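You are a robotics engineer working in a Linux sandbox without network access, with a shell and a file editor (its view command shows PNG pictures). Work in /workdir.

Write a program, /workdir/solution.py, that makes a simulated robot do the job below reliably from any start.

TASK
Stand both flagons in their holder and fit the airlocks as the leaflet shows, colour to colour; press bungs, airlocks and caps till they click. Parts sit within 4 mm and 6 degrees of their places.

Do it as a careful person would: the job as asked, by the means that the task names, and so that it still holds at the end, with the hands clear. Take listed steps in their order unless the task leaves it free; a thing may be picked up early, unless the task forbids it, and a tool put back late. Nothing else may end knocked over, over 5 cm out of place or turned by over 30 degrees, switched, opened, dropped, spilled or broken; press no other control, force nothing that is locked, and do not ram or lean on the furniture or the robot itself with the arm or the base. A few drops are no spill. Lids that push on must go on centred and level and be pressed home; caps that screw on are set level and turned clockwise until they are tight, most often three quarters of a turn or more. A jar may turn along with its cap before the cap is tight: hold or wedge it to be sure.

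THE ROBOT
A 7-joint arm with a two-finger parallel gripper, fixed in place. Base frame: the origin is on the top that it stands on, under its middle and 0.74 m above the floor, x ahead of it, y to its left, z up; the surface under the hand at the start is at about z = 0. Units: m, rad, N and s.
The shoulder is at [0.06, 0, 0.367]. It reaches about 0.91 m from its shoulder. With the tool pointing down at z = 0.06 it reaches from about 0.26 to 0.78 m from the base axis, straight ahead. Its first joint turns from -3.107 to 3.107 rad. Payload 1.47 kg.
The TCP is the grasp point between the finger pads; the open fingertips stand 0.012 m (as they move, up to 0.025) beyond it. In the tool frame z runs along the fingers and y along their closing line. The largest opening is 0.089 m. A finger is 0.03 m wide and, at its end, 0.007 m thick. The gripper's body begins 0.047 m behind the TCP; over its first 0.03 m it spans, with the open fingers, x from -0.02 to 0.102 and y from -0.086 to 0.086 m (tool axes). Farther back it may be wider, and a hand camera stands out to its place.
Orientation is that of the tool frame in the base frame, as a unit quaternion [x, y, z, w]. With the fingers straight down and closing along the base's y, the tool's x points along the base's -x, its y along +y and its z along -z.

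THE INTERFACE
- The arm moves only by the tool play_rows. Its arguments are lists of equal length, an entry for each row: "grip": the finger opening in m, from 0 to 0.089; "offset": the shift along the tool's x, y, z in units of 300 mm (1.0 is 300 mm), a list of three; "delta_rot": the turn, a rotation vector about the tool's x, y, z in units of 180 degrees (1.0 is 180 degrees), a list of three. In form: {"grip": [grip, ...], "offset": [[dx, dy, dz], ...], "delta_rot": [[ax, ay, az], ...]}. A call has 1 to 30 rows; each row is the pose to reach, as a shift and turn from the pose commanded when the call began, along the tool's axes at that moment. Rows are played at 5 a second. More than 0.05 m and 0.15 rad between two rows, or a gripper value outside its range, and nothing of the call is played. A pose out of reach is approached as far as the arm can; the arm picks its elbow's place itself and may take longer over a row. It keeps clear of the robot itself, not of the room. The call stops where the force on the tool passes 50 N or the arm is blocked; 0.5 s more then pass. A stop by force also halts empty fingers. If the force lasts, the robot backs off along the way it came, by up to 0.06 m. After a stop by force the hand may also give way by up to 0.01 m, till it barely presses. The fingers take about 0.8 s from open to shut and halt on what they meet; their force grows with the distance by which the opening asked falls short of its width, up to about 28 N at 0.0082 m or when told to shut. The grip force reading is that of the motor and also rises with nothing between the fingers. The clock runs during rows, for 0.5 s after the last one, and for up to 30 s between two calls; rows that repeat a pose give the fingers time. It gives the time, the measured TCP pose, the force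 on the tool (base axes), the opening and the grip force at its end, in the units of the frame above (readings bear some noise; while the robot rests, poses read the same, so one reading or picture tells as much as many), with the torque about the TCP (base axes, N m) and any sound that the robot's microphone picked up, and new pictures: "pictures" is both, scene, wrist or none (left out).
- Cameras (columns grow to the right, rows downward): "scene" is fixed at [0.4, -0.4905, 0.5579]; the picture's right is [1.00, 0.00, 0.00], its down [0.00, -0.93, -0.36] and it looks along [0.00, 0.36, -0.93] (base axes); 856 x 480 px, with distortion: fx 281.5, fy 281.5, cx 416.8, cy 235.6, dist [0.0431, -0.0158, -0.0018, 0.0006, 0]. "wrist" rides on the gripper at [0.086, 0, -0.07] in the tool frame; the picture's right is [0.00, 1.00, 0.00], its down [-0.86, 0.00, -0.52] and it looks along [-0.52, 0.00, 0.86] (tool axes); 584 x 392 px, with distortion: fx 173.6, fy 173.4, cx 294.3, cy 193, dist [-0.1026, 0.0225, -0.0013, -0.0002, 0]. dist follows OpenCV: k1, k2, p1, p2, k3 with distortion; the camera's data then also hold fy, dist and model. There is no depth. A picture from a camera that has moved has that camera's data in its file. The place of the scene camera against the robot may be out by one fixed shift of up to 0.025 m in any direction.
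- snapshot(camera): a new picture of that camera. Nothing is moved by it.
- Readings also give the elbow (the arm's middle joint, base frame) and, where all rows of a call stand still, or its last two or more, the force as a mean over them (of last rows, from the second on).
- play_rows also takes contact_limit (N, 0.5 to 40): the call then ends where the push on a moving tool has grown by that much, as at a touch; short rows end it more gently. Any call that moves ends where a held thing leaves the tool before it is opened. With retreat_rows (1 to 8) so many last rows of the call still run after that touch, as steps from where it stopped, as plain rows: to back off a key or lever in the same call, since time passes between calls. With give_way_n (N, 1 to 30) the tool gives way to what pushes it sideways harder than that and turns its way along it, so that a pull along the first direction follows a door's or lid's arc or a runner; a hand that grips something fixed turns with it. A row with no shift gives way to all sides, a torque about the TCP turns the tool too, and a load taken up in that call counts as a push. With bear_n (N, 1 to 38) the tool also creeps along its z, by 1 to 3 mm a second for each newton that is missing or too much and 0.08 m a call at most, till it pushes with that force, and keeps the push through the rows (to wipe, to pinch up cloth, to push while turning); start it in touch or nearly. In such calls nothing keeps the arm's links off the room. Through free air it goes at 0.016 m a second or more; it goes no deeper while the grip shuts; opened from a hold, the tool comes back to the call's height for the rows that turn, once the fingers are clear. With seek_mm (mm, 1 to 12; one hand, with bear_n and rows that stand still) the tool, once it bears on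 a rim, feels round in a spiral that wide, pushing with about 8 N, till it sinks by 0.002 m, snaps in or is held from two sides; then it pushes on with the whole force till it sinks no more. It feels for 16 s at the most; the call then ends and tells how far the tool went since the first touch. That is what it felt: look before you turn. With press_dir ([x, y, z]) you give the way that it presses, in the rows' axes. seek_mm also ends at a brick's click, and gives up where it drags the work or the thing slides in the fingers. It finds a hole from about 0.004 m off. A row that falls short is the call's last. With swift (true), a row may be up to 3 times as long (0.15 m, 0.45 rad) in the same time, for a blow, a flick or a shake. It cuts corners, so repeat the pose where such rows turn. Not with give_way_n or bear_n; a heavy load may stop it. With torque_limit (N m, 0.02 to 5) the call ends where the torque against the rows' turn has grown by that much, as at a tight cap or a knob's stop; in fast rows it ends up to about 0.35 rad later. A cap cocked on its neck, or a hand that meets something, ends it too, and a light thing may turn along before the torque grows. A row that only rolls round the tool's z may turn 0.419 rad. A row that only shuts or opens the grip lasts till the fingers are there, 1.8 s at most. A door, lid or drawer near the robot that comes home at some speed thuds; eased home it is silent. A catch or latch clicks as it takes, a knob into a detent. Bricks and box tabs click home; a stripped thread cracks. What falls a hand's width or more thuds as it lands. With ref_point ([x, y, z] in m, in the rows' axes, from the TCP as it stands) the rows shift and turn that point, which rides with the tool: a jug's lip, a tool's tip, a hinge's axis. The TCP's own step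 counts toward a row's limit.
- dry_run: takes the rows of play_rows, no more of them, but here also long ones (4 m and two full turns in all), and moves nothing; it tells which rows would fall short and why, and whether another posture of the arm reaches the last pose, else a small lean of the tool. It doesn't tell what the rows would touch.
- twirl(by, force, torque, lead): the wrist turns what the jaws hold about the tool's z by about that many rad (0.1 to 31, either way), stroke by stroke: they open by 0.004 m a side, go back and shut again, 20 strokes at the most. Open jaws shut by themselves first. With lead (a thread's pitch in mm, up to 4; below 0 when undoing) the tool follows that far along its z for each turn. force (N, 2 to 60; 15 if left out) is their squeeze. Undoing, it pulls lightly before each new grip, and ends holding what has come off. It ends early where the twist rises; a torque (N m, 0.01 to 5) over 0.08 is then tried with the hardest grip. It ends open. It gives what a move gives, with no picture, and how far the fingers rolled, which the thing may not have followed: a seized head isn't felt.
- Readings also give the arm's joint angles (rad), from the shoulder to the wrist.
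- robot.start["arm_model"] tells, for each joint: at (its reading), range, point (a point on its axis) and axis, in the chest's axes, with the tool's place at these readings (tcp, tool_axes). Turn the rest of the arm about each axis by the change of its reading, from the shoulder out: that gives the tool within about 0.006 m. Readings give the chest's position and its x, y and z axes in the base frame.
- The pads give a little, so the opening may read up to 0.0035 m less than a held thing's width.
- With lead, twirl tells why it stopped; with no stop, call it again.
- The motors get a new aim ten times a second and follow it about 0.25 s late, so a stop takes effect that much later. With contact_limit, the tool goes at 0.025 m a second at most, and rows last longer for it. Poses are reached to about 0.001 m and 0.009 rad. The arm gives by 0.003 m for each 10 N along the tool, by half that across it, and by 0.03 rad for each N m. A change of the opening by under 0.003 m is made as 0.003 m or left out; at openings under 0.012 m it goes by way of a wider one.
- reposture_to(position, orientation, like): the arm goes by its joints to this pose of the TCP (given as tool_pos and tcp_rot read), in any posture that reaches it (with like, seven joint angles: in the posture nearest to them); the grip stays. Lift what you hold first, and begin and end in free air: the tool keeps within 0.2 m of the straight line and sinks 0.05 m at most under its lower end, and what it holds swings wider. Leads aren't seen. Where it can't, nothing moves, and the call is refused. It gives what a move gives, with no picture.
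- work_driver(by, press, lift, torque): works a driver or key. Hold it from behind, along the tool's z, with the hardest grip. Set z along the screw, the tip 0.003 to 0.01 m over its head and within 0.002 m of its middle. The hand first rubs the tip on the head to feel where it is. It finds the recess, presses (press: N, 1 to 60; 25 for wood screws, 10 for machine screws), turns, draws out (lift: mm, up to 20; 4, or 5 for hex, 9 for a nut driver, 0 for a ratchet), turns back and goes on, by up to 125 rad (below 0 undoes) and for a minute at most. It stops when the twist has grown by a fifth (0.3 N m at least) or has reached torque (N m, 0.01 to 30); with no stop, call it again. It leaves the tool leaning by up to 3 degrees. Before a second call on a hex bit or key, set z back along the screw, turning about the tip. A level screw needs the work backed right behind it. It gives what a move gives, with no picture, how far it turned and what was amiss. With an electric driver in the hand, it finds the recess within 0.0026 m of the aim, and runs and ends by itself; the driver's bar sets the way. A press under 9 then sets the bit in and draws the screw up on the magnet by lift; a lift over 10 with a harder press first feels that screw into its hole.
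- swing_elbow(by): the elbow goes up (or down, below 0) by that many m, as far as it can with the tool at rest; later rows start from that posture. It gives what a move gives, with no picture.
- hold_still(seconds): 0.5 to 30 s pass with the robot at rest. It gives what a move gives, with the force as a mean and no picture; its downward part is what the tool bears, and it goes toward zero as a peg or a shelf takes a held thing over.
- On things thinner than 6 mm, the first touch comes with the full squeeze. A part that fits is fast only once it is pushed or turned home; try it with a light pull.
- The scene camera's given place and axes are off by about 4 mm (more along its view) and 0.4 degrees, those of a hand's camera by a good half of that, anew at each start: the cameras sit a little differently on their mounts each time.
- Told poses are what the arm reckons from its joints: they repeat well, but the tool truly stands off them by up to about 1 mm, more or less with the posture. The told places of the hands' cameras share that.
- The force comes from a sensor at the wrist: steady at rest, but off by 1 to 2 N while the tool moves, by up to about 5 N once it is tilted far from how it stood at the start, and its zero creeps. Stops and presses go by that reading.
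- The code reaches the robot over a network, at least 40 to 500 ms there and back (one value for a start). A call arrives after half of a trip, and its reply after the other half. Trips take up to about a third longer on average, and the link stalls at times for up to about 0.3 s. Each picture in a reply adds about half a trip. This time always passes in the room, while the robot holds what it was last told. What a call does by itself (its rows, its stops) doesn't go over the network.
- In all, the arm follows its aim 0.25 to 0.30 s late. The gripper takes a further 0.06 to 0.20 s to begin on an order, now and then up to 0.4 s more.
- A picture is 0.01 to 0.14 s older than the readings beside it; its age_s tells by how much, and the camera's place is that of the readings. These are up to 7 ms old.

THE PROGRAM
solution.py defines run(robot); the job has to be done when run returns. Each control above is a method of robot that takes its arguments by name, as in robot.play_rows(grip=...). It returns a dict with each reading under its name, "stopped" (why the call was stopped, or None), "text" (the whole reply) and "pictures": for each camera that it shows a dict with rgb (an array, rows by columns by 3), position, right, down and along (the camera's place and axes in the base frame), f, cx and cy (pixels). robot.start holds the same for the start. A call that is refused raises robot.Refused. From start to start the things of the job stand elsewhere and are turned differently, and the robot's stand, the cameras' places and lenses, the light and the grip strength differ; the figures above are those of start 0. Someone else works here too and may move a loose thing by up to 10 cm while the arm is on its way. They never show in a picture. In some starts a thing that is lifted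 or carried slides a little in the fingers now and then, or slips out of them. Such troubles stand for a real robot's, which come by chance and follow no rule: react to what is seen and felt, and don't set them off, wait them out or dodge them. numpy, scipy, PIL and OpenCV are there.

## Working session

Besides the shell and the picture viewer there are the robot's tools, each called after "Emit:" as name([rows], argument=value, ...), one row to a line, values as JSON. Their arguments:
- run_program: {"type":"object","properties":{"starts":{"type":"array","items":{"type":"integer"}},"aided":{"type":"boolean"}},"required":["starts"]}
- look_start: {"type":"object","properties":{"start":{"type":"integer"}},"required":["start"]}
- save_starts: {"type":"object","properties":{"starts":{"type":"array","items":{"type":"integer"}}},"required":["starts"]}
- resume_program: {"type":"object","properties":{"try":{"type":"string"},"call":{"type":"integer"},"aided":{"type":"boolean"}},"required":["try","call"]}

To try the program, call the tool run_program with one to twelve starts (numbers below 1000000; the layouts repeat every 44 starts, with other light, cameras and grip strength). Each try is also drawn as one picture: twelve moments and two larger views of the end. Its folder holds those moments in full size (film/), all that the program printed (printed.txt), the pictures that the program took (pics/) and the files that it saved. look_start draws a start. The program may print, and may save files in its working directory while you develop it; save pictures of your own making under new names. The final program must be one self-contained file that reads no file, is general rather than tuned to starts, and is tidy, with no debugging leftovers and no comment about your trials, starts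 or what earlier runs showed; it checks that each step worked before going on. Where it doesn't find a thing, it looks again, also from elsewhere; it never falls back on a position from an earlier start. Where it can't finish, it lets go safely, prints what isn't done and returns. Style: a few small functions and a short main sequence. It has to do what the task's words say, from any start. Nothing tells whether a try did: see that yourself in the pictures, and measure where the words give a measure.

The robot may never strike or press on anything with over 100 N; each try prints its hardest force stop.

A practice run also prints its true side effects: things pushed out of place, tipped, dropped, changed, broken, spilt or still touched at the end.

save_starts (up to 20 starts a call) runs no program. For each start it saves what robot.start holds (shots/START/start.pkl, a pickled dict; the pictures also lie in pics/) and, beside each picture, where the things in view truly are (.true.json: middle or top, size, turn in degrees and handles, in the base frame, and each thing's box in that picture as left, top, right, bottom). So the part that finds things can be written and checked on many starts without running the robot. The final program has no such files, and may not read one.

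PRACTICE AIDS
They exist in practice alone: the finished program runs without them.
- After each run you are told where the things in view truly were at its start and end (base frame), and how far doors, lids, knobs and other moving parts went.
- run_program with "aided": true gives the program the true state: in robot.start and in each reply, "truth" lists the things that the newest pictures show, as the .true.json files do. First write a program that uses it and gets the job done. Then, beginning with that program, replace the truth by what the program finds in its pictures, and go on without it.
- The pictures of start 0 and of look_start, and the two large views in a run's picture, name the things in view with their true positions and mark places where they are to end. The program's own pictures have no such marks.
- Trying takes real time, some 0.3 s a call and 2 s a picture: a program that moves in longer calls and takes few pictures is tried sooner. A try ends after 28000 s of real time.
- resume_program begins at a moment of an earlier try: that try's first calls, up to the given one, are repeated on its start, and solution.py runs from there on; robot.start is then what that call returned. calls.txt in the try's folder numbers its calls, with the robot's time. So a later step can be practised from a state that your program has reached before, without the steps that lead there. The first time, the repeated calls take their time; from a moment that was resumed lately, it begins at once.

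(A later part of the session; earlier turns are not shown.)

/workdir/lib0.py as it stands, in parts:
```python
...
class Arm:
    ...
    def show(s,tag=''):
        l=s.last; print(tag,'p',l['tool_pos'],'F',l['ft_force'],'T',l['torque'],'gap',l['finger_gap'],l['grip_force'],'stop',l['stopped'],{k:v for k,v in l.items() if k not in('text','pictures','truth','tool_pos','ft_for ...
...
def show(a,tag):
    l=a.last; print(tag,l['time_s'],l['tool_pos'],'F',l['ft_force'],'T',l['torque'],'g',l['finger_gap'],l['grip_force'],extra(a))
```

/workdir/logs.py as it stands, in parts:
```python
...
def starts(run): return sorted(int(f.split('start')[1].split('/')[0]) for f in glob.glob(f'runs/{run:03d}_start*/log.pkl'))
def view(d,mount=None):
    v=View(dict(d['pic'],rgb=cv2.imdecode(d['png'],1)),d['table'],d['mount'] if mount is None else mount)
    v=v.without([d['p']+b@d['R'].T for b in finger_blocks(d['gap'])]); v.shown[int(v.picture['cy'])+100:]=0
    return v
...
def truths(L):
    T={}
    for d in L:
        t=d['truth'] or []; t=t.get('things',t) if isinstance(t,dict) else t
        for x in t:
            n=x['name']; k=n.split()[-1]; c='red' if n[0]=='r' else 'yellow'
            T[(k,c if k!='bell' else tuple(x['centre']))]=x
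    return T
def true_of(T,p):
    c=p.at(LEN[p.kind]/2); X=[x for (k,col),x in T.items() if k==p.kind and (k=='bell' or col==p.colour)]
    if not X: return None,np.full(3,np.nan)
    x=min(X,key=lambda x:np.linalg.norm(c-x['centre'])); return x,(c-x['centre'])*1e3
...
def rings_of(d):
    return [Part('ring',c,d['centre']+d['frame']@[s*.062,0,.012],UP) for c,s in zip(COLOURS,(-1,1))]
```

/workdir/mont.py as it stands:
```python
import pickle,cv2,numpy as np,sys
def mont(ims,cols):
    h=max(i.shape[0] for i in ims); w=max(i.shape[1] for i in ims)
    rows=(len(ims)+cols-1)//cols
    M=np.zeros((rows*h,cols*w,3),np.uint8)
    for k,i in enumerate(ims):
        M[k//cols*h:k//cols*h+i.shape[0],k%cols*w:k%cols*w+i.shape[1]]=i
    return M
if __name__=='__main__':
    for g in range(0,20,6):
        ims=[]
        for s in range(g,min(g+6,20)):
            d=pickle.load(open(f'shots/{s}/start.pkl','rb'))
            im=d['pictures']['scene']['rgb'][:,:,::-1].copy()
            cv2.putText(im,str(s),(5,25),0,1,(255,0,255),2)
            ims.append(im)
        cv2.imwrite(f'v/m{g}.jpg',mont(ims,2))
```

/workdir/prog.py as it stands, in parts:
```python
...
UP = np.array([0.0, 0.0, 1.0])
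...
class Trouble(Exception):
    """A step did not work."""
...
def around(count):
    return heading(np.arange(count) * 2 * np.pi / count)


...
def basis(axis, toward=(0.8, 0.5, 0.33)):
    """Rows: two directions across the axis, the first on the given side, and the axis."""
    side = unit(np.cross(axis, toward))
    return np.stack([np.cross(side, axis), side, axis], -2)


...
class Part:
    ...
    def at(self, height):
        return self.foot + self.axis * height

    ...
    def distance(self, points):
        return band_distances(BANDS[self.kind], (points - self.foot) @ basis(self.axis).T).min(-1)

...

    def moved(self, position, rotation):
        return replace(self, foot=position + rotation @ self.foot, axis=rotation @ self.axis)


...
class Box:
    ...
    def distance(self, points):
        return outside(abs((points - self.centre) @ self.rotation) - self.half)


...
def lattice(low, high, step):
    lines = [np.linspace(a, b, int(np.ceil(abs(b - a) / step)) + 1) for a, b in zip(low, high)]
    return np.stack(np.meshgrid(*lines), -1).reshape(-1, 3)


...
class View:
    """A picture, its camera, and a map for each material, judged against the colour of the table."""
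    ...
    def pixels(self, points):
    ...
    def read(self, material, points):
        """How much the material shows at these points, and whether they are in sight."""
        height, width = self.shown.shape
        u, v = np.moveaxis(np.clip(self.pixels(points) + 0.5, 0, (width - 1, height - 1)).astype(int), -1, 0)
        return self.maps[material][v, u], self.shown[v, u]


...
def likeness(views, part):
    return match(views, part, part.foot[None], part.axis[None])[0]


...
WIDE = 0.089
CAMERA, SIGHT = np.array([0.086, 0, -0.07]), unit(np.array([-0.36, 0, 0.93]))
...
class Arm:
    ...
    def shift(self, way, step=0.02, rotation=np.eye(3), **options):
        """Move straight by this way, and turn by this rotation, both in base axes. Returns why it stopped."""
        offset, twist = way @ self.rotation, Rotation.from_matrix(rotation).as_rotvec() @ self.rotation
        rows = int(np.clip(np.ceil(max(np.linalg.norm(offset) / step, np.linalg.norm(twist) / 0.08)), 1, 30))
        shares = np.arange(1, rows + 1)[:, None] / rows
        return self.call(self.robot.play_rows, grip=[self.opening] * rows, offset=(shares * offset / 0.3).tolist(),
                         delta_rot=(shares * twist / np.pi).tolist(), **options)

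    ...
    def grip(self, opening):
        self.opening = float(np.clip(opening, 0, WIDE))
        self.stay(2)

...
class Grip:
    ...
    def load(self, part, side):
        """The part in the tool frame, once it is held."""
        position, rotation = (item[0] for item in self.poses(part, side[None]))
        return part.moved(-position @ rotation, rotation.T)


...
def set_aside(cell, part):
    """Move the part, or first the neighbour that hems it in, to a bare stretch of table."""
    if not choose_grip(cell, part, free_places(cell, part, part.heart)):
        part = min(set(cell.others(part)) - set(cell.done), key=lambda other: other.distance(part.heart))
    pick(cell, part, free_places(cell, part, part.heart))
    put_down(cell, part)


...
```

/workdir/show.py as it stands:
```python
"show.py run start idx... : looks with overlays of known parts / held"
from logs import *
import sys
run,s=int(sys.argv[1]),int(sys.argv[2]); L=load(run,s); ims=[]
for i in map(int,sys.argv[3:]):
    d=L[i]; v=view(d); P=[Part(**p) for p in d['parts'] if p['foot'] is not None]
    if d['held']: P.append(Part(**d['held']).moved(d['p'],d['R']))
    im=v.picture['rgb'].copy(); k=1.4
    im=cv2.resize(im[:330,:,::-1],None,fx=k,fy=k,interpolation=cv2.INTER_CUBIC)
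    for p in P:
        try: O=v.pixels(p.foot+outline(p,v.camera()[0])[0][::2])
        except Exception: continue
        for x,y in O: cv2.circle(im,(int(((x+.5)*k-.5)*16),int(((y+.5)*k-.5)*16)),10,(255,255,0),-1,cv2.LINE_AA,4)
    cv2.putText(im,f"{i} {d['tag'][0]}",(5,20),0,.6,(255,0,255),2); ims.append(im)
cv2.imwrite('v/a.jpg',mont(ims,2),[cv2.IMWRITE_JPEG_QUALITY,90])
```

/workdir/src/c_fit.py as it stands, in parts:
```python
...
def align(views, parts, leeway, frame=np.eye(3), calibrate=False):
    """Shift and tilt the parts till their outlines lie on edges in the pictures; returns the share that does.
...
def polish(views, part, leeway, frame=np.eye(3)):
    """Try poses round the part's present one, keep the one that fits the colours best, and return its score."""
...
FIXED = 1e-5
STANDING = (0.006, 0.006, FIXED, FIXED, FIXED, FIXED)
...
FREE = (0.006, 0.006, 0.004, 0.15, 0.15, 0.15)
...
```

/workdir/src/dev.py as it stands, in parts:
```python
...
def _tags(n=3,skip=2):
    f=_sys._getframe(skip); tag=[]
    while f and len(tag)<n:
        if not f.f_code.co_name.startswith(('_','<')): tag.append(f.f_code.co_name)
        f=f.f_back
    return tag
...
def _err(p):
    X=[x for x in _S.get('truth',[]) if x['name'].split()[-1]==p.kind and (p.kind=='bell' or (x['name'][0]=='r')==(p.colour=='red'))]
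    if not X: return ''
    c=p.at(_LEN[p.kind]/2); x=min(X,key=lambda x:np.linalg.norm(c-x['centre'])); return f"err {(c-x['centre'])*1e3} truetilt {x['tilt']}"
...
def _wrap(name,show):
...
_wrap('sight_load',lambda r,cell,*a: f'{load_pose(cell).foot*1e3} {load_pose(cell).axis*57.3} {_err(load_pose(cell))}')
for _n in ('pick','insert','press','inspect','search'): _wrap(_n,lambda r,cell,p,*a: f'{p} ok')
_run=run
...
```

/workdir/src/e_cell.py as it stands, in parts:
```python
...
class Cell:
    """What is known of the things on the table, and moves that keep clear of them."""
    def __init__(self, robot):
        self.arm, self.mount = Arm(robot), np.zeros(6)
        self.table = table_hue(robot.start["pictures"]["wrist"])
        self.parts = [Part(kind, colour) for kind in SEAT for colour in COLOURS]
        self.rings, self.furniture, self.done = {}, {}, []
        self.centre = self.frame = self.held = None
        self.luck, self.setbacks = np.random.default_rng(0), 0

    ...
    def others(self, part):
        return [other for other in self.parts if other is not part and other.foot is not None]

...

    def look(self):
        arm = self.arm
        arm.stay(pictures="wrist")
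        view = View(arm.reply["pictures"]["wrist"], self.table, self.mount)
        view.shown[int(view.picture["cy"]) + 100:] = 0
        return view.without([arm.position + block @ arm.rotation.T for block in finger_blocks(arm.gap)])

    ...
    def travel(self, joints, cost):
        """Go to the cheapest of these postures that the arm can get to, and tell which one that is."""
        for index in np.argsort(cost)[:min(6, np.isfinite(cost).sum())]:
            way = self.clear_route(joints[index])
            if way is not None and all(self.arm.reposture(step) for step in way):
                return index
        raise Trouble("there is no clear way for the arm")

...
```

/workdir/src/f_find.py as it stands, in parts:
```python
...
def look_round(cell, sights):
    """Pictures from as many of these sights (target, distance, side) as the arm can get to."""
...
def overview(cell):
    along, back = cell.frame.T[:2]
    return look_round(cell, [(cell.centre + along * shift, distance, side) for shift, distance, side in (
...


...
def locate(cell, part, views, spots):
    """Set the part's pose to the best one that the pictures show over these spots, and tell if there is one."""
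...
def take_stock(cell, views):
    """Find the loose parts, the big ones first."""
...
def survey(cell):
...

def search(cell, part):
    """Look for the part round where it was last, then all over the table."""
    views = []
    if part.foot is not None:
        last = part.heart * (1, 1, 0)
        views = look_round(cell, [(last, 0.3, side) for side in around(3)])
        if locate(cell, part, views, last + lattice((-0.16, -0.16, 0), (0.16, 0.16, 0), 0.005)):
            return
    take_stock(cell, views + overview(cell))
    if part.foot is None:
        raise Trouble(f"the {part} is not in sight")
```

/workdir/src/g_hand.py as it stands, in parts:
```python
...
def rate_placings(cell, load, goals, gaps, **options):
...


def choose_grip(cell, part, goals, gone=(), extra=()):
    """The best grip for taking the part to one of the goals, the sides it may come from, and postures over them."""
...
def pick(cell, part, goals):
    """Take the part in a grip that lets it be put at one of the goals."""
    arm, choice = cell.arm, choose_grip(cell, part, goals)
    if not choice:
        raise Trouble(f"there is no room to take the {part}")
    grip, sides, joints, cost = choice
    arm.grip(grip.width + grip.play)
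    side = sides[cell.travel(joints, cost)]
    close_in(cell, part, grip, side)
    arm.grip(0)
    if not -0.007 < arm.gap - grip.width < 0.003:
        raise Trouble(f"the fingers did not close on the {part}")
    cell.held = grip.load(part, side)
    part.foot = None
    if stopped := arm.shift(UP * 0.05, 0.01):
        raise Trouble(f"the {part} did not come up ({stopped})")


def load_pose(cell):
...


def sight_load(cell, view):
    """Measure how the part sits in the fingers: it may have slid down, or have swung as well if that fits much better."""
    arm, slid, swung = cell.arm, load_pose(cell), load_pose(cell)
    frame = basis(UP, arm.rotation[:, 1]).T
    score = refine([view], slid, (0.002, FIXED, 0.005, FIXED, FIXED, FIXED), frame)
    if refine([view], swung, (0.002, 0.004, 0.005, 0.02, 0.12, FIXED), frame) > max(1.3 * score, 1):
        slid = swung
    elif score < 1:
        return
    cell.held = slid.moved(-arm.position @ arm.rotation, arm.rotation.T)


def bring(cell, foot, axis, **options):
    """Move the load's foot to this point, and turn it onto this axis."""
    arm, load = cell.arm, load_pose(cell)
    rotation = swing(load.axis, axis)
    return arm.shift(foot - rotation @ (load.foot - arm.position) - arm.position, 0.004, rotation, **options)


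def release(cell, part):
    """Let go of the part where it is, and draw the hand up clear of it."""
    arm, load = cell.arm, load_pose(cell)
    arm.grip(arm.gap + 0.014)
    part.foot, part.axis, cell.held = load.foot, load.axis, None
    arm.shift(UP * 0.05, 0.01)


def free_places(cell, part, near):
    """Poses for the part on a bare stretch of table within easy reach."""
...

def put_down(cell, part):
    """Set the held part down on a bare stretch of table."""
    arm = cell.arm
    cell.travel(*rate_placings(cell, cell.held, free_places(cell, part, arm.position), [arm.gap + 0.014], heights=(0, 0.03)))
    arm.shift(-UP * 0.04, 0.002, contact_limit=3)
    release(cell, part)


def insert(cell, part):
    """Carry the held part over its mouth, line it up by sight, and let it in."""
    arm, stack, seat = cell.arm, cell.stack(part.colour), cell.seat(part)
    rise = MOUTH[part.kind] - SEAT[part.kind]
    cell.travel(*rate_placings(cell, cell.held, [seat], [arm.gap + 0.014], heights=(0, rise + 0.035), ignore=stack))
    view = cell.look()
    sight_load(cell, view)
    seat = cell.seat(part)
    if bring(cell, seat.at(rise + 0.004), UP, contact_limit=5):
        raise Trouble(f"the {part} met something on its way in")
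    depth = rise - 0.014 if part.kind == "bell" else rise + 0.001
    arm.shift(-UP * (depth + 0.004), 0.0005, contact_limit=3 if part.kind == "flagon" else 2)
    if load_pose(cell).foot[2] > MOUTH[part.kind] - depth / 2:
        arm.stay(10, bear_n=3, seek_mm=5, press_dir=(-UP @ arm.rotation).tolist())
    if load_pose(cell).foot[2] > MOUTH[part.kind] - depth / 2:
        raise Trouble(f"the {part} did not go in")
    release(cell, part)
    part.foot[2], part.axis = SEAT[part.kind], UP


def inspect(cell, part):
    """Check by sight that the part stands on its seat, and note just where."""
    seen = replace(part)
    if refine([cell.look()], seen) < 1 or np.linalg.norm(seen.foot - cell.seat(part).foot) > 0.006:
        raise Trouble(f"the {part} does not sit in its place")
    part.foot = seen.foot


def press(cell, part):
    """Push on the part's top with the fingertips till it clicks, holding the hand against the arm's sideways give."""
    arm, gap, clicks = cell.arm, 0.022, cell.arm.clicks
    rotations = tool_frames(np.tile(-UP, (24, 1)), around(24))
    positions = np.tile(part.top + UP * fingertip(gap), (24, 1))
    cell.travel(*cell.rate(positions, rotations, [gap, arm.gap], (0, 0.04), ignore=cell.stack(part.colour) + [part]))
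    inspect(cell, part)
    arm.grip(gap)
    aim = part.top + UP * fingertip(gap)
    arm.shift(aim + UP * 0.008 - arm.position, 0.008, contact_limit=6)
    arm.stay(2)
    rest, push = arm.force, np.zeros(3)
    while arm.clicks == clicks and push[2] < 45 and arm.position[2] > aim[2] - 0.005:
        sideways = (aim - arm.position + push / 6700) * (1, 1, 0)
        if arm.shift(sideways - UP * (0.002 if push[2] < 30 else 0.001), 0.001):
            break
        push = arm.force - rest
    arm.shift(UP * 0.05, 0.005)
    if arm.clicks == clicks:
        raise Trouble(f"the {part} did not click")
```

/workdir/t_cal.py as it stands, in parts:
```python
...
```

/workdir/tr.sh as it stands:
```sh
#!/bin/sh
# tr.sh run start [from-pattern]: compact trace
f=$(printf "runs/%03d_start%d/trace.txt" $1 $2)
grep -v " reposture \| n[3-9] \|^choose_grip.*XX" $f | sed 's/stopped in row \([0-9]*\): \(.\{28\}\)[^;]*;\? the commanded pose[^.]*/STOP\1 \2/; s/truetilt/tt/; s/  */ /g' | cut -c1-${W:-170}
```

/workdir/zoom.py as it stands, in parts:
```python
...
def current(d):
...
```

View /workdir/v/a.jpg

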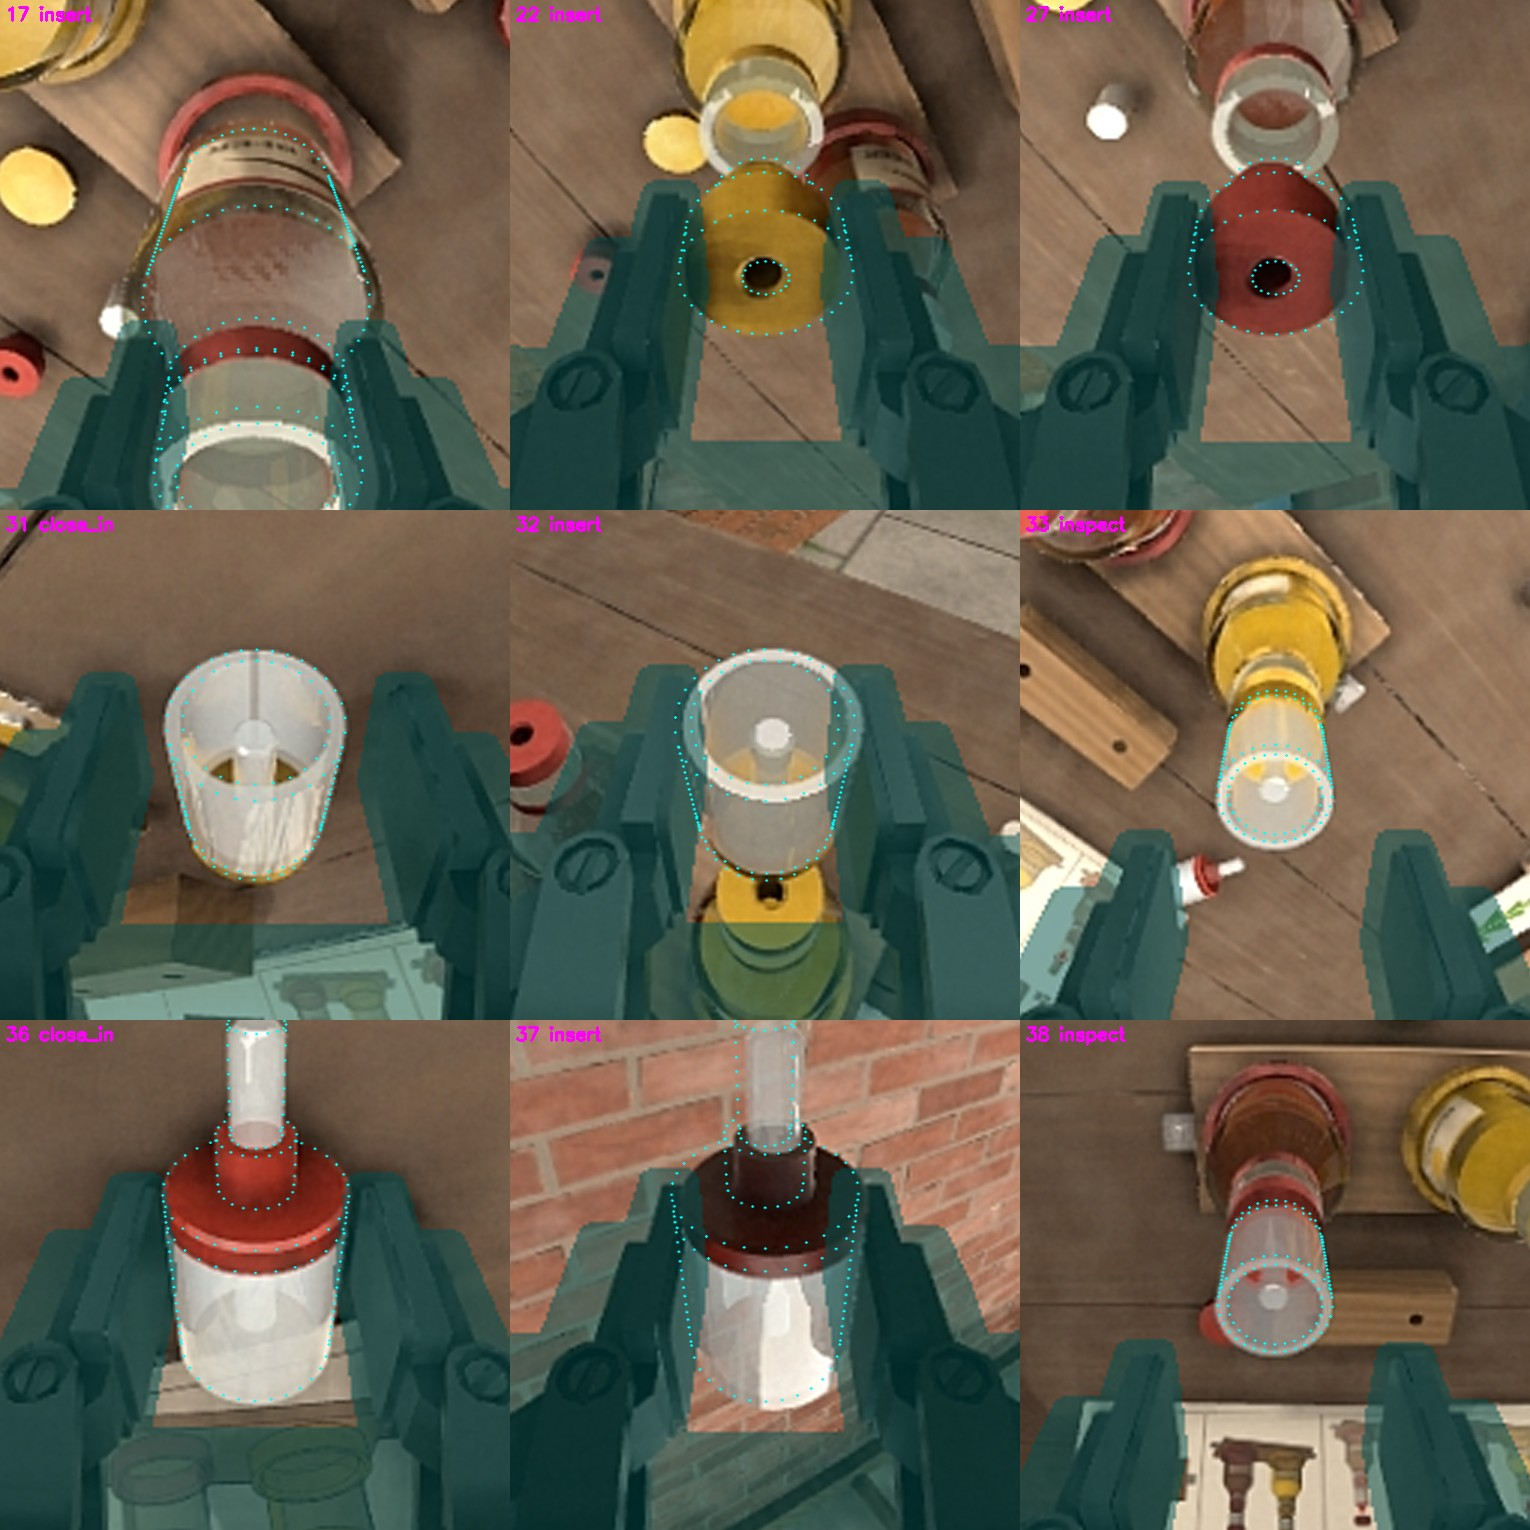

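```bash
cd /workdir && cat > t_dbg.py <<'EOF'
from zoom import *
L=load(22,1)
for i,d in enumerate(L):
    if d['tag'][0] in('inspect','insert'):
        v=view(d); p=current(d); T=truths([d]); e0=true_of(T,p)[1]
        if d['held']:
            fr=basis(UP,d['R'][:,1]).T; q=replace(p); a=align([v],[q],(FIXED,FIXED,.005,FIXED,FIXED,FIXED),fr); print(i,'held',p,e0.round(1),'%.2f'%a,(1e3*(q.foot-p.foot)@fr).round(1),end=' ')
            q=replace(p); a=align([v],[q],(.002,FIXED,.005,FIXED,FIXED,FIXED),fr); print('%.2f'%a,(1e3*(q.foot-p.foot)@fr).round(1),'like %.2f'%likeness([v],q))
        else:
            q=replace(p); a=align([v],[q],STANDING); o=[]
            for sh in ((.003,0,0),(0,.003,0),(-.003,-.003,0)):
                r=replace(p,foot=p.foot+sh); align([v],[r],STANDING); o.append(np.linalg.norm(r.foot-q.foot)*1e3)
            r=replace(p,foot=p.foot+UP*.012); b=align([v],[r],STANDING)
            print(i,'insp',p,e0.round(1),'%.2f'%a,true_of(T,q)[1].round(1),np.round(o,1),'raised %.2f'%b,(1e3*(r.foot-q.foot)).round())
EOF
python3 t_dbg.py
```

```text
12 held yellow flagon [ 1.3 -0.   0.2] 0.39 [0.  0.  0.6] 0.40 [0.4 0.  0.6] like 0.70
13 insp yellow flagon [ 1.7 -1.8 -0.5] 0.37 [ 0.7 -0.7 -0.5] [0.  0.  0.1] raised 0.23 [ 4.  4. 12.]
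17 held red flagon [-0.1 -1.2 -1.2] 0.27 [-0.  -0.   2.8] 0.32 [-0.7 -0.   2.7] like 0.53
18 insp red flagon [ 1.7 -5.  -0.5] 0.42 [ 1.8  1.  -0.5] [0. 0. 5.] raised 0.26 [-2. -8. 12.]
22 held yellow bung [ 0.6  1.4 -0.4] 0.38 [ 0.  -0.   0.2] 0.39 [ 0.  -0.   0.2] like 0.90
23 insp yellow bung [-0.2  3.5 -1.5] 0.73 [ 0.6  1.  -1.5] [0. 0. 0.] raised 0.47 [ 2. -5. 12.]
27 held red bung [-0.1  1.   0. ] 0.33 [ 0.  -0.   0.3] 0.42 [-1.6 -0.   0.2] like 0.94
28 insp red bung [ 0.6  4.7 -1.5] 0.87 [ 1.1  1.4 -1.5] [0. 0. 0.] raised 0.24 [-0.  1. 12.]
32 held yellow airlock [0.6 0.9 0.7] 0.30 [ 0.  -0.  -0.3] 0.65 [ 1.4 -0.  -0.1] like 0.55
33 insp yellow airlock [ 1.6  0.3 -1. ] 0.60 [ 1.5 -1.9 -1. ] [0.1 0.1 0.1] raised 0.31 [-1.  6. 12.]
37 held red airlock [ 0.5 -0.1  0.4] 0.14 [0.  0.  1.7] 0.39 [1.5 0.  1.7] like 0.78
38 insp red airlock [ 1.9 -0.4 -1. ] 0.39 [ 0.6 -1.1 -1. ] [0.1 0.  0.1] raised 0.23 [ 5.  7. 12.]
```

```bash
cd /workdir && cat > t_dbg.py <<'EOF'
from zoom import *
L=load(22,1); ims=[]
print(L[-1]['mount']*1e3)
for i,d in enumerate(L):
    if d['tag'][0] in('insert',) or i in (21,26,31,36):
        v=view(d); pic=d['pic']
        print(i,((np.array(pic['position'])-d['p'])@d['R']*1e3).round(2),(np.array(pic['right'])@d['R']).round(4),v.pixels(d['p']).round(1),'gap',d['gap'],pic.get('age_s'))
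        im=cv2.resize(v.picture['rgb'][200:330,200:390,::-1],None,fx=2,fy=2,interpolation=cv2.INTER_CUBIC); im=np.clip(im*1.6,0,255).astype(np.uint8); im[:,189]=(0,255,0); cv2.putText(im,str(i),(5,20),0,.6,(255,0,255),2); ims.append(im)
cv2.imwrite('v/a.jpg',mont(ims,4))
EOF
python3 t_dbg.py
```

```text
[-0.325  1.036  5.983 -2.622  0.524 -2.51 ]
12 [ 86.67   0.46 -70.73] [0.001 1.    0.   ] [293.6 255.1] gap 0.0389 0.019
17 [ 85.5   -1.12 -70.66] [ 0.     1.    -0.001] [296.4 253.9] gap 0.0389 0.028
21 [ 86.62  -0.96 -70.6 ] [0.001 1.    0.   ] [296.1 255.1] gap 0.0583 0.034
22 [ 86.1   -1.24 -70.67] [-0.001  1.    -0.002] [296.6 255. ] gap 0.0327 0.023
26 [ 86.64  -0.78 -70.36] [-0.001  1.    -0.001] [295.9 255.6] gap 0.0589 0.051
27 [ 86.04  -1.37 -70.72] [-0.     1.    -0.002] [296.8 254.5] gap 0.0327 0.033
31 [ 86.98   0.18 -70.8 ] [-0.001  1.     0.   ] [294.5 255.4] gap 0.0556 0.036
32 [ 86.3    1.27 -70.06] [-0.001  1.     0.001] [292.6 256.2] gap 0.034 0.021
36 [ 87.17   0.66 -70.49] [0.    1.    0.001] [293.6 255.8] gap 0.0435 0.019
37 [ 85.3    1.05 -70.88] [ 0.001  1.    -0.003] [292.4 253.7] gap 0.0335 0.035
```

View /workdir/v/a.jpg

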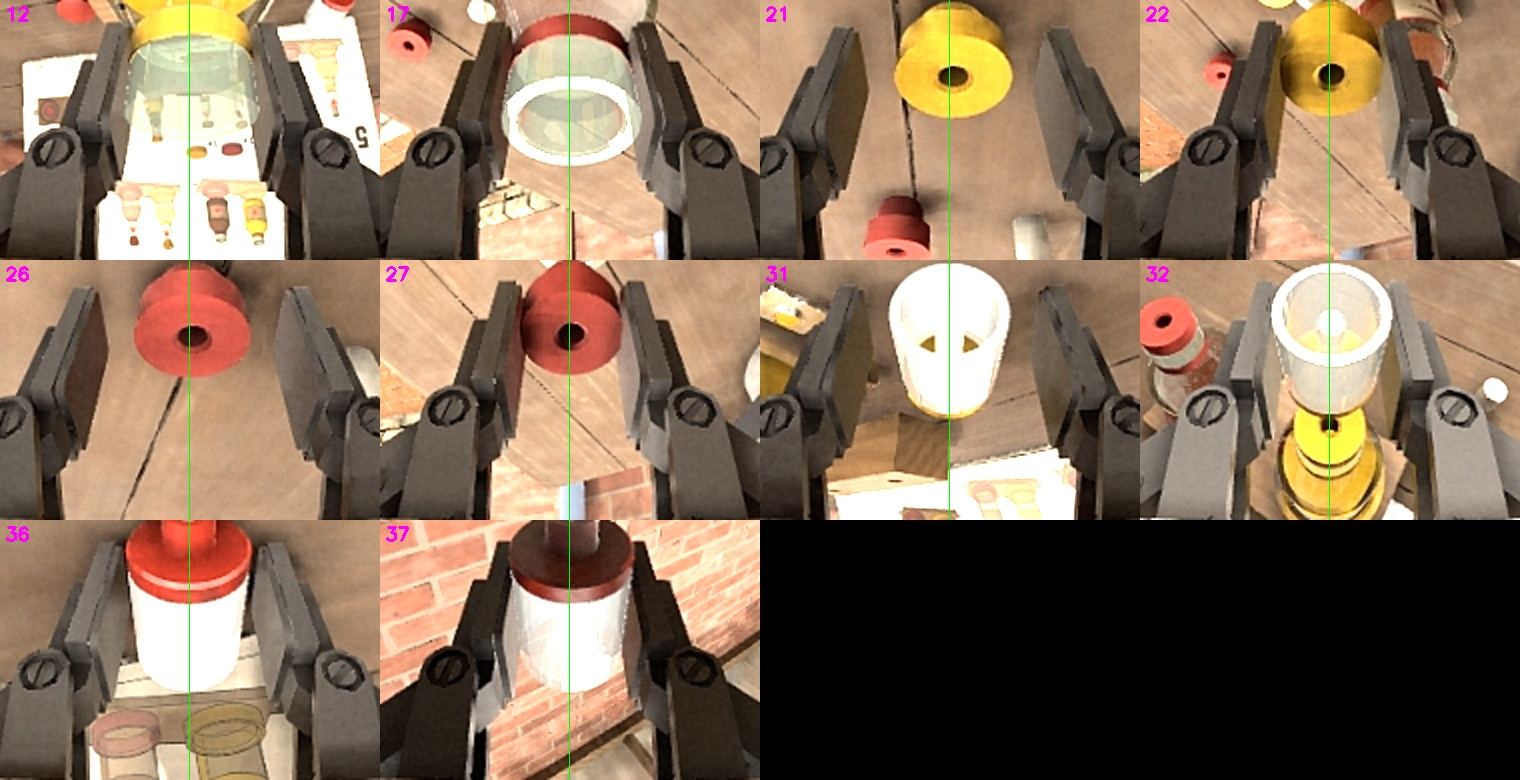

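```bash
cd /workdir && cat > t_dbg.py <<'EOF'
from logs import *
def fitoff(L):
    A=np.vstack([np.c_[d['R'],np.eye(3)] for d in L]); b=np.concatenate([np.array(d['pic']['position'])-d['p'] for d in L])
    x=np.linalg.lstsq(A,b,rcond=1e-3)[0]; return x*1e3,(A@x-b).reshape(-1,3).std(0)*1e3
L=load(22,1); print(*fitoff(L))
for d in L[::3]: print(((np.array(d['pic']['position'])-d['p']-d['R']@[.086,0,-.07])*1e3).round(1),d['p'].round(2))
for s in starts(20):
    L=load(20,s); D=np.array([(np.array(d['pic']['position'])-d['p']-d['R']@[.086,0,-.07])*1e3 for d in L]); print(s,D.mean(0).round(1),D.std(0).round(1),*fitoff(L))
EOF
python3 t_dbg.py; python3 t_cal.py | cut -c1-100
```

```text
[ 85.616   0.004 -70.321   1.299  -0.022   0.282] [0.143 0.142 0.153]
[ 1.6 -0.2  0.7] [0.43 0.1  0.38]
[ 0.8 -0.4  0.6] [ 0.45 -0.2   0.21]
[1.7 0.1 0.5] [ 0.54 -0.42  0.3 ]
[ 1.1 -0.   0.8] [0.33 0.07 0.23]
[1.  0.  0.5] [ 0.48 -0.26  0.2 ]
[0.9 0.2 0.8] [ 0.56 -0.45  0.17]
[1.5 0.4 0.5] [ 0.39 -0.17  0.19]
[1.1 0.2 0.6] [ 0.62 -0.16  0.04]
[0.7 0.1 0.7] [ 0.54 -0.04  0.13]
[1.3 0.3 0.7] [ 0.39 -0.17  0.22]
[1.1 0.1 0.8] [ 0.54 -0.36  0.07]
[ 1.4 -0.2  0.6] [ 0.48 -0.26  0.28]
[ 1.3 -0.1  0.5] [ 0.4  -0.47  0.03]
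0 [0.1 1.3 0.6] [0.3 0.2 0.2] [ 85.632  -0.009 -70.747   0.029   1.296  -0.194] [0.1   0.12  0.206]
2 [-0.5  1.2  0.6] [0.4 0.1 0.2] [ 85.677  -0.003 -69.967  -0.569   1.172   0.68 ] [0.2   0.172 0.14 ]
7 [-0.6 -1.   0.5] [0.2 0.3 0.2] [ 85.67    0.035 -69.858  -0.635  -0.971   0.636] [0.141 0.128 0.166]
9 [ 1.2 -0.7  0.6] [0.4 0.2 0.1] [ 85.599   0.006 -69.791   1.173  -0.721   0.827] [0.2   0.112 0.123]
13 [0.9 0.1 0.4] [0.3 0.3 0.2] [ 85.688  -0.159 -69.974   0.898   0.067   0.43 ] [0.17  0.148 0.158]
15 [-1.2  0.6  0.7] [0.4 0.2 0.2] [ 85.58   -0.023 -69.491  -1.262   0.558   1.245] [0.084 0.132 0.187]
22 [ 1.1 -0.2  0.5] [0.2 0.3 0.1] [ 85.666   0.006 -70.143   1.118  -0.209   0.382] [0.093 0.14  0.116]
23 [ 0.2 -0.9  0.5] [0.2 0.3 0.1] [ 85.68    0.003 -70.488   0.16   -0.91   -0.001] [0.158 0.14  0.14 ]
24 [-1.2 -0.5  0.5] [0.3 0.2 0.2] [ 85.701   0.046 -70.233  -1.183  -0.515   0.281] [0.086 0.249 0.154]
25 [-1.  -1.   0.7] [0.3 0.3 0.1] [ 85.65   -0.014 -70.31   -1.059  -0.933   0.4  ] [0.109 0.119 0.121]
27 [ 0.8 -0.8  0.6] [0.3 0.2 0.2] [ 85.717   0.17  -70.005   0.819  -0.812   0.546] [0.116 0.091 0.195]
42 [0.3 1.3 0.5] [0.2 0.2 0.2] [ 85.716  -0.039 -69.942   0.301   1.357   0.576] [0.113 0.103 0.177]
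0 9 0.64 1.7s [ 0.2 -1.7 -1.7  3.  -2.7  1.2] sp 123.9 [0.2 0.8] [0.2 0.5] [0.2 0.2 0.4 0.2 0.2 0.2 
2 9 0.62 1.3s [-1.1  0.4  0.2  0.8 -2.  -1.6] sp 123.9 [-0.3  1.2] [0.1 0.2] [0.6 0.4 0.3 0.3 0.3 0.
7 9 0.55 1.3s [-0.6 -0.4 -3.6 -0.3  0.3  3.4] sp 123.7 [-0.8 -1.2] [0.2 0.5] [0.  0.7 0.5 0.2 0.3 0.
9 8 0.60 1.2s [-3.6  1.9 -4.9 -3.1  2.5 -2. ] sp 123.8 [0.9 0.1] [0.1 0.2] [0.3 0.5 0.2 0.4 0.4 0.2 
13 9 0.57 1.2s [-1.   0.4 -5.9 -1.9 -0.8  0.6] sp 123.8 [0.2 0.4] [0.2 0.2] [0.4 0.1 0.3 0.1 0.4 0.3
15 9 0.58 1.4s [ 1.6 -2.2  2.3 -2.5 -1.   3.1] sp 124.0 [-2.1  0.3] [0.4 0.1] [0.8 0.2 0.3 0.  0.1 0
22 9 0.61 1.4s [ 0.4  0.1 -2.1 -2.1  0.9  1.4] sp 124.0 [ 1.4 -0.4] [0.1 0.3] [0.4 0.4 0.6 0.3 0.6 0
23 9 0.60 1.4s [ 1.2  0.1 -2.8 -0.1 -2.3  5.6] sp 124.1 [-0.4 -1.8] [0.6 0.3] [0.5 0.3 0.4 0.3 0.4 0
24 9 0.68 1.3s [-0.7  1.9 -4.7 -3.5  2.8 -0.8] sp 124.0 [-1.3 -0.7] [0.2 0.4] [0.1 0.1 0.1 0.1 0.1 0
25 8 0.64 1.1s [-1.3  3.5 -0.   4.1  4.4 -0.8] sp 124.0 [-1.3 -1.2] [0.1 0.1] [0.9 0.1 0.3 0.1 0.2 0
27 9 0.67 1.4s [ 1.2  1.1 -4.   1.2  1.  -1.7] sp 123.9 [-0.  -0.6] [0.1 0.4] [0.5 0.3 1.  0.2 0.4 0
42 8 0.63 1.2s [ 0.2  1.2 -0.4 -1.2 -0.5 -0.4] sp 124.0 [0.7 1. ] [0.1 0.5] [0.2 0.3 0.1 0.3 0.3 0.1
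```

```bash
cd /workdir && cat > t_dbg.py <<'EOF'
from logs import *
for mode in (0,1,2):
  O=[]
  for s in starts(20)[::2]:
    L=load(20,s); m=np.zeros(6); A0=L[0]['R'].T@np.column_stack([L[0]['pic'][n] for n in ('right','down','along')])
    for d in L:
        if mode: d['pic']['position']=d['p']+d['R']@CAMERA
        if mode==2:
            for n,a in zip(('right','down','along'),(d['R']@A0).T): d['pic'][n]=a
    V=[view(d,m) for d in L]; R=rings_of(L[-1])
    for r in R: polish(V,r,STANDING)
    q=align(V,R,STANDING,calibrate=True)
    T=truths(L); E=[]; Q=[]
    for (k,c),x in T.items():
        if k in('bung','cap'):
            p=Part(k,c,np.array(x['centre'])*[1,1,0],UP); Q.append(align(V,[p],STANDING)); E.append(true_of(T,p)[1][:2])
    O.append([q,np.mean(Q),np.linalg.norm(np.mean(E,0)),np.linalg.norm(np.std(E,0))])
  print(mode,np.mean(O,0),np.array(O)[:,2])
EOF
python3 t_dbg.py
```

```text
0 [0.62  0.746 1.078 0.421] [0.874 1.489 0.485 1.502 1.513 0.608]
1 [0.621 0.744 0.512 0.383] [0.471 0.29  0.785 0.375 0.277 0.874]
2 [0.62  0.741 0.744 0.424] [0.642 0.529 0.831 0.626 1.006 0.827]
```

```bash
cd /workdir
python3 - <<'EOF'
e=open('src/e_cell.py').read()
e=e.replace('''        view = View(arm.reply["pictures"]["wrist"], self.table, self.mount)
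''','''        picture = dict(arm.reply["pictures"]["wrist"], position=arm.position + arm.rotation @ CAMERA)
        view = View(picture, self.table, self.mount)
''')
e=e.replace("self.centre = self.frame = self.held = None","self.centre = self.frame = self.target = self.held = None")
e=e.replace('''    def look(self):''','''    def seated(self, part):
        return part.foot is not None and part.axis[2] > 0.994 and np.linalg.norm(part.foot - self.seat(part).foot) < 0.005

    def look(self):''')
open('src/e_cell.py','w').write(e)

g=open('src/g_hand.py').read()
old=g[g.index('def sight_load'):g.index('def bring')]
g=g.replace(old,'''def sight_load(cell):
    """Check by sight whether the part has slid down in the fingers."""
    arm, view, load = cell.arm, cell.look(), load_pose(cell)
    guesses = [replace(load, foot=load.foot - UP * slide) for slide in (0, 0.005, 0.01)]
    shares = [align([view], [guess], (FIXED, FIXED, 0.005, FIXED, FIXED, FIXED)) for guess in guesses]
    if max(shares) > 0.25:
        cell.held = guesses[np.argmax(shares + np.array([0.08, 0, 0]))].moved(-arm.position @ arm.rotation, arm.rotation.T)


''')
g=g.replace('''    view = cell.look()
    sight_load(cell, view)
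    seat = cell.seat(part)
''','''    sight_load(cell)
''')
g=g.replace('''    arm, choice = cell.arm, choose_grip(cell, part, goals)
''','''    arm, choice, cell.target = cell.arm, choose_grip(cell, part, goals), part
''')
g=g.replace('''    if not -0.007 < arm.gap - grip.width < 0.003:
        raise''','''    if not -0.007 < arm.gap - grip.width < 0.003:
        arm.grip(grip.width + grip.play)
        raise''')
g=g.replace('''def release(cell, part):
    """Let go of the part where it is, and draw the hand up clear of it."""
    arm, load = cell.arm, load_pose(cell)
''','''def release(cell):
    """Let go of the part where it is, and draw the hand up clear of it."""
    arm, part, load = cell.arm, cell.target, load_pose(cell)
''')
g=g.replace("release(cell, part)","release(cell)")
g=g.replace('''def put_down(cell, part):
    """Set the held part down on a bare stretch of table."""
    arm = cell.arm
    cell.travel(*rate_placings(cell, cell.held, free_places(cell, part, arm.position), [arm.gap + 0.014], heights=(0, 0.03)))
''','''def put_down(cell):
    """Set the held part down on a bare stretch of table."""
    arm = cell.arm
    goals = free_places(cell, cell.target, arm.position)
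    cell.travel(*rate_placings(cell, cell.held, goals, [arm.gap + 0.014], heights=(0, 0.03)))
''')
old=g[g.index('def inspect'):g.index('def press')]
g=g.replace(old,'''def inspect(cell, part):
    """Check by sight that the part stands on its seat, and note just where."""
    part.foot, part.axis = cell.seat(part).foot, UP
    if align([cell.look()], [part], STANDING) < 0.25 or not cell.seated(part):
        raise Trouble(f"the {part} does not sit in its place")


''')
old=g[g.index('    rest, push = arm.force'):g.index('    if arm.clicks == clicks:')]
g=g.replace(old,'''    rest, push, asked = arm.force, np.zeros(3), np.zeros(3)
    while arm.clicks == clicks and push[2] < 46 and arm.position[2] > aim[2] - 0.005:
        step = (aim - arm.position + push / 6700) * (0.7, 0.7, 0) - UP * (0.0025 if push[2] < 35 else 0.001)
        asked += step
        if arm.shift(step, 0.001):
            break
        push = arm.force - rest
    arm.shift(-asked, 0.003)
    arm.shift(UP * 0.04, 0.01)
''')
open('src/g_hand.py','w').write(g)

f=open('src/f_find.py').read()
old=f[f.index('def search'):]
f=f.replace(old,'''def search(cell, part):
    """Look for the part on its seat or round where it was last, then all over the table."""
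    views, seat = [], cell.seat(part)
    if part.foot is not None:
        last = part.heart * (1, 1, 0)
        if part.kind != "flagon" and np.linalg.norm(part.heart - seat.heart) < 0.06:
            close = look_round(cell, [(seat.heart, 0.17, side) for side in around(3)])
            guesses = [replace(seat, foot=seat.at(rise)) for rise in (0, 0.006, 0.012)]
            shares = [align(close, [guess], FREE) for guess in guesses]
            if max(shares) > 0.35:
                part.foot, part.axis = guesses[np.argmax(shares)].foot, guesses[np.argmax(shares)].axis
                return
        views = look_round(cell, [(last, 0.3, side) for side in around(3)])
        if locate(cell, part, views, last + lattice((-0.16, -0.16, 0), (0.16, 0.16, 0), 0.005)):
            return
    take_stock(cell, views + overview(cell))
    if part.foot is None:
        raise Trouble(f"the {part} is not in sight")


''')
open('src/f_find.py','w').write(f)
EOF
cat > src/z_main.py <<'EOF'
# ---------------------------------------------------------------- the job

def set_aside(cell, part):
    """Move the part, or first the neighbour that hems it in, to a bare stretch of table."""
    if not choose_grip(cell, part, free_places(cell, part, part.heart)):
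        part = min(set(cell.others(part)) - set(cell.done), key=lambda other: other.distance(part.heart), default=part)
    pick(cell, part, free_places(cell, part, part.heart))
    put_down(cell)
    search(cell, part)


def make_room(cell, part):
    """Move the part aside if it is in the flagons' way, or could not be taken once they stand."""
    towers = [replace(ring, kind="tower") for ring in cell.rings.values()]
    for _ in range(3):
        if (part.foot is None or np.linalg.norm(part.heart - cell.centre) > 0.25
                or choose_grip(cell, part, [cell.seat(part)], cell.parts[:cell.parts.index(part)], towers)):
            return
        set_aside(cell, part)


def fetch(cell, part):
    """Take the part in a grip that lets it be fitted, moving it or its neighbours first if need be."""
    if part.foot is None:
        search(cell, part)
    for _ in range(3):
        if choose_grip(cell, part, [cell.seat(part)]):
            break
        set_aside(cell, part)
    pick(cell, part, [cell.seat(part)])


def fit(cell, part):
    clicks = cell.arm.clicks
    if not cell.seated(part):
        fetch(cell, part)
        insert(cell, part)
    if part.kind in ("bung", "airlock", "cap") and cell.arm.clicks == clicks:
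        press(cell, part)
    inspect(cell, part)
    cell.done.append(part)


def recover(cell):
    """After a setback: empty the hand gently, and find the part that it was busy with."""
    arm = cell.arm
    if cell.held and arm.gap > 0.008:
        arm.shift(UP * 0.04, 0.01)
        put_down(cell)
    elif cell.held:
        release(cell)
    else:
        arm.shift(UP * 0.06, 0.01)
    arm.grip(WIDE)
    if cell.target not in [None, *cell.done]:
        search(cell, cell.target)


def persist(cell, step, part):
    """Carry out the step, and try again after setbacks."""
    for cell.setbacks in range(8):
        try:
            if cell.setbacks:
                recover(cell)
            return step(cell, part)
        except Trouble as trouble:
            print(f"Setback: {trouble}.")
    raise Trouble(f"the {part} could not be fitted")


def run(robot):
    cell = Cell(robot)
    try:
        survey(cell)
        for part in cell.parts[2:]:
            persist(cell, make_room, part)
        for part in cell.parts:
            persist(cell, fit, part)
        print("Both flagons stand in the holder with their airlocks fitted.")
    except Trouble as trouble:
        print(f"Stopped: {trouble}. Not done:", ", ".join(str(part) for part in cell.parts if part not in cell.done))
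    cell.arm.shift(UP * 0.05, 0.01)
EOF
python3 - <<'EOF'
d=open('/workdir/src/dev.py').read()
d=d.replace("for _n in ('pick','insert','press','inspect','search'): _wrap(_n,lambda r,cell,p,*a: f'{p} ok')","""for _n in ('pick','insert','press'): _wrap(_n,lambda r,cell,p,*a: f'{p} ok')
for _n in ('inspect','search'): _wrap(_n,lambda r,cell,p,*a: f'{p} ok {p.foot*1e3} {p.axis} {_err(p)}')
_wrap('align',lambda r,views,P,*a: _tags(1,3)[0] in ('inspect','sight_load','search') and f'{P[0]} {r:.2f} {P[0].foot*1e3}')
_wrap('put_down',lambda r,cell: 'ok')
_wrap('fit',lambda *a: None)""")
open('/workdir/src/dev.py','w').write(d)
EOF
./build.sh
```

```text
(no output)
```

Emit:
run_program(starts=[1,3], aided=true)

```text
start 1: the program ran to its end; ended at 703 s after 407 calls; force stops 0; side effects: none; picture: runs/023_start1/film.png
truly, at the start (base frame, m): flower brew flagon middle [0.326, 0.065, 0.068], turned -130.0 degrees; airlock bell middle [0.65, -0.234, 0.016], turned -179.0 degrees; root brew flagon middle [0.563, -0.448, 0.068], turned 35.0 degrees; airlock bell middle [0.467, -0.086, 0.016], turned 64.0 degrees; yellow bung middle [0.62, -0.165, 0.014], turned -82.0 degrees; yellow airlock middle [0.515, -0.363, 0.017], turned -179.0 degrees; yellow airlock cap middle [0.508, -0.157, 0.006], turned 74.0 degrees; red bung middle [0.543, -0.044, 0.014], turned -126.0 degrees; red airlock middle [0.419, -0.458, 0.017], turned 25.0 degrees; red airlock cap middle [0.262, -0.244, 0.006], turned -139.0 degrees
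truly, at the end (base frame, m): flower brew flagon middle [0.481, -0.257, 0.08], turned -130.0 degrees; root brew flagon middle [0.393, -0.171, 0.08], turned -26.0 degrees; airlock bell middle [0.394, -0.174, 0.196], turned 74.0 degrees; yellow bung middle [0.481, -0.257, 0.147], turned -127.0 degrees; yellow airlock middle [0.481, -0.257, 0.177], turned -104.0 degrees; yellow airlock cap middle [0.481, -0.257, 0.212], turned 68.0 degrees; red bung middle [0.393, -0.171, 0.147], turned -170.0 degrees; red airlock middle [0.393, -0.171, 0.177], turned -136.0 degrees; red airlock cap middle [0.393, -0.171, 0.212], turned -159.0 degrees; airlock block middle [0.349, -0.302, 0.017], turned 135.0 degrees; airlock leaflet middle [0.184, -0.432, 0.133], turned 134.0 degrees
Setback: the yellow bung is not where it was.
Setback: the yellow bell does not sit in its place.
Both flagons stand in the holder with their airlocks fitted.

start 3: the program ran to its end; ended at 1275 s after 631 calls; force stops 0; side effects: none; picture: runs/023_start3/film.png
truly, at the start (base frame, m): flower brew flagon middle [0.281, 0.182, 0.068], turned -112.0 degrees; airlock bell middle [0.559, -0.329, 0.016], turned -53.0 degrees; root brew flagon middle [0.453, -0.324, 0.068], turned 13.0 degrees; airlock bell middle [0.22, -0.036, 0.016], turned 50.0 degrees; yellow bung middle [0.458, -0.065, 0.014], turned 147.0 degrees; yellow airlock middle [0.171, -0.079, 0.017], turned 110.0 degrees; yellow airlock cap middle [0.41, -0.507, 0.006], turned -31.0 degrees; red bung middle [0.332, -0.059, 0.014], turned 35.0 degrees; red airlock middle [0.145, -0.26, 0.017], turned 99.0 degrees; red airlock cap middle [0.335, -0.443, 0.006], turned 26.0 degrees
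truly, at the end (base frame, m): flower brew flagon middle [0.374, -0.223, 0.08], turned 180.0 degrees; root brew flagon middle [0.287, -0.133, 0.08], turned 153.0 degrees; airlock bell middle [0.44, 0.029, 0.011], turned -69.0 degrees; yellow bung middle [0.374, -0.223, 0.147], turned 105.0 degrees; yellow airlock middle [0.171, -0.079, 0.017], turned 110.0 degrees; yellow airlock cap middle [0.41, -0.507, 0.006], turned -31.0 degrees; red bung middle [0.287, -0.133, 0.147], turned -12.0 degrees; red airlock middle [0.553, -0.15, 0.017], turned 151.0 degrees; red airlock cap middle [0.335, -0.443, 0.006], turned 26.0 degrees; airlock block middle [0.242, -0.267, 0.017], turned 135.0 degrees
Setback: the red flagon is not where it was.
Setback: the red bell is not where it was.
Setback: the red bell is not where it was.
Setback: the red bell is not where it was.
Setback: the red bell is not where it was.
Setback: there is no room to take the yellow airlock.
Setback: there is no room to take the yellow airlock.
Setback: the red bell did not come up (stopped in row 5: the held thing left the tool; the commanded pose is now the measured one).
Setback: the red bell is not where it was.
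Stopped: the yellow airlock could not be fitted. Not done: yellow airlock, red airlock, yellow bell, red bell, yellow cap, red cap
```

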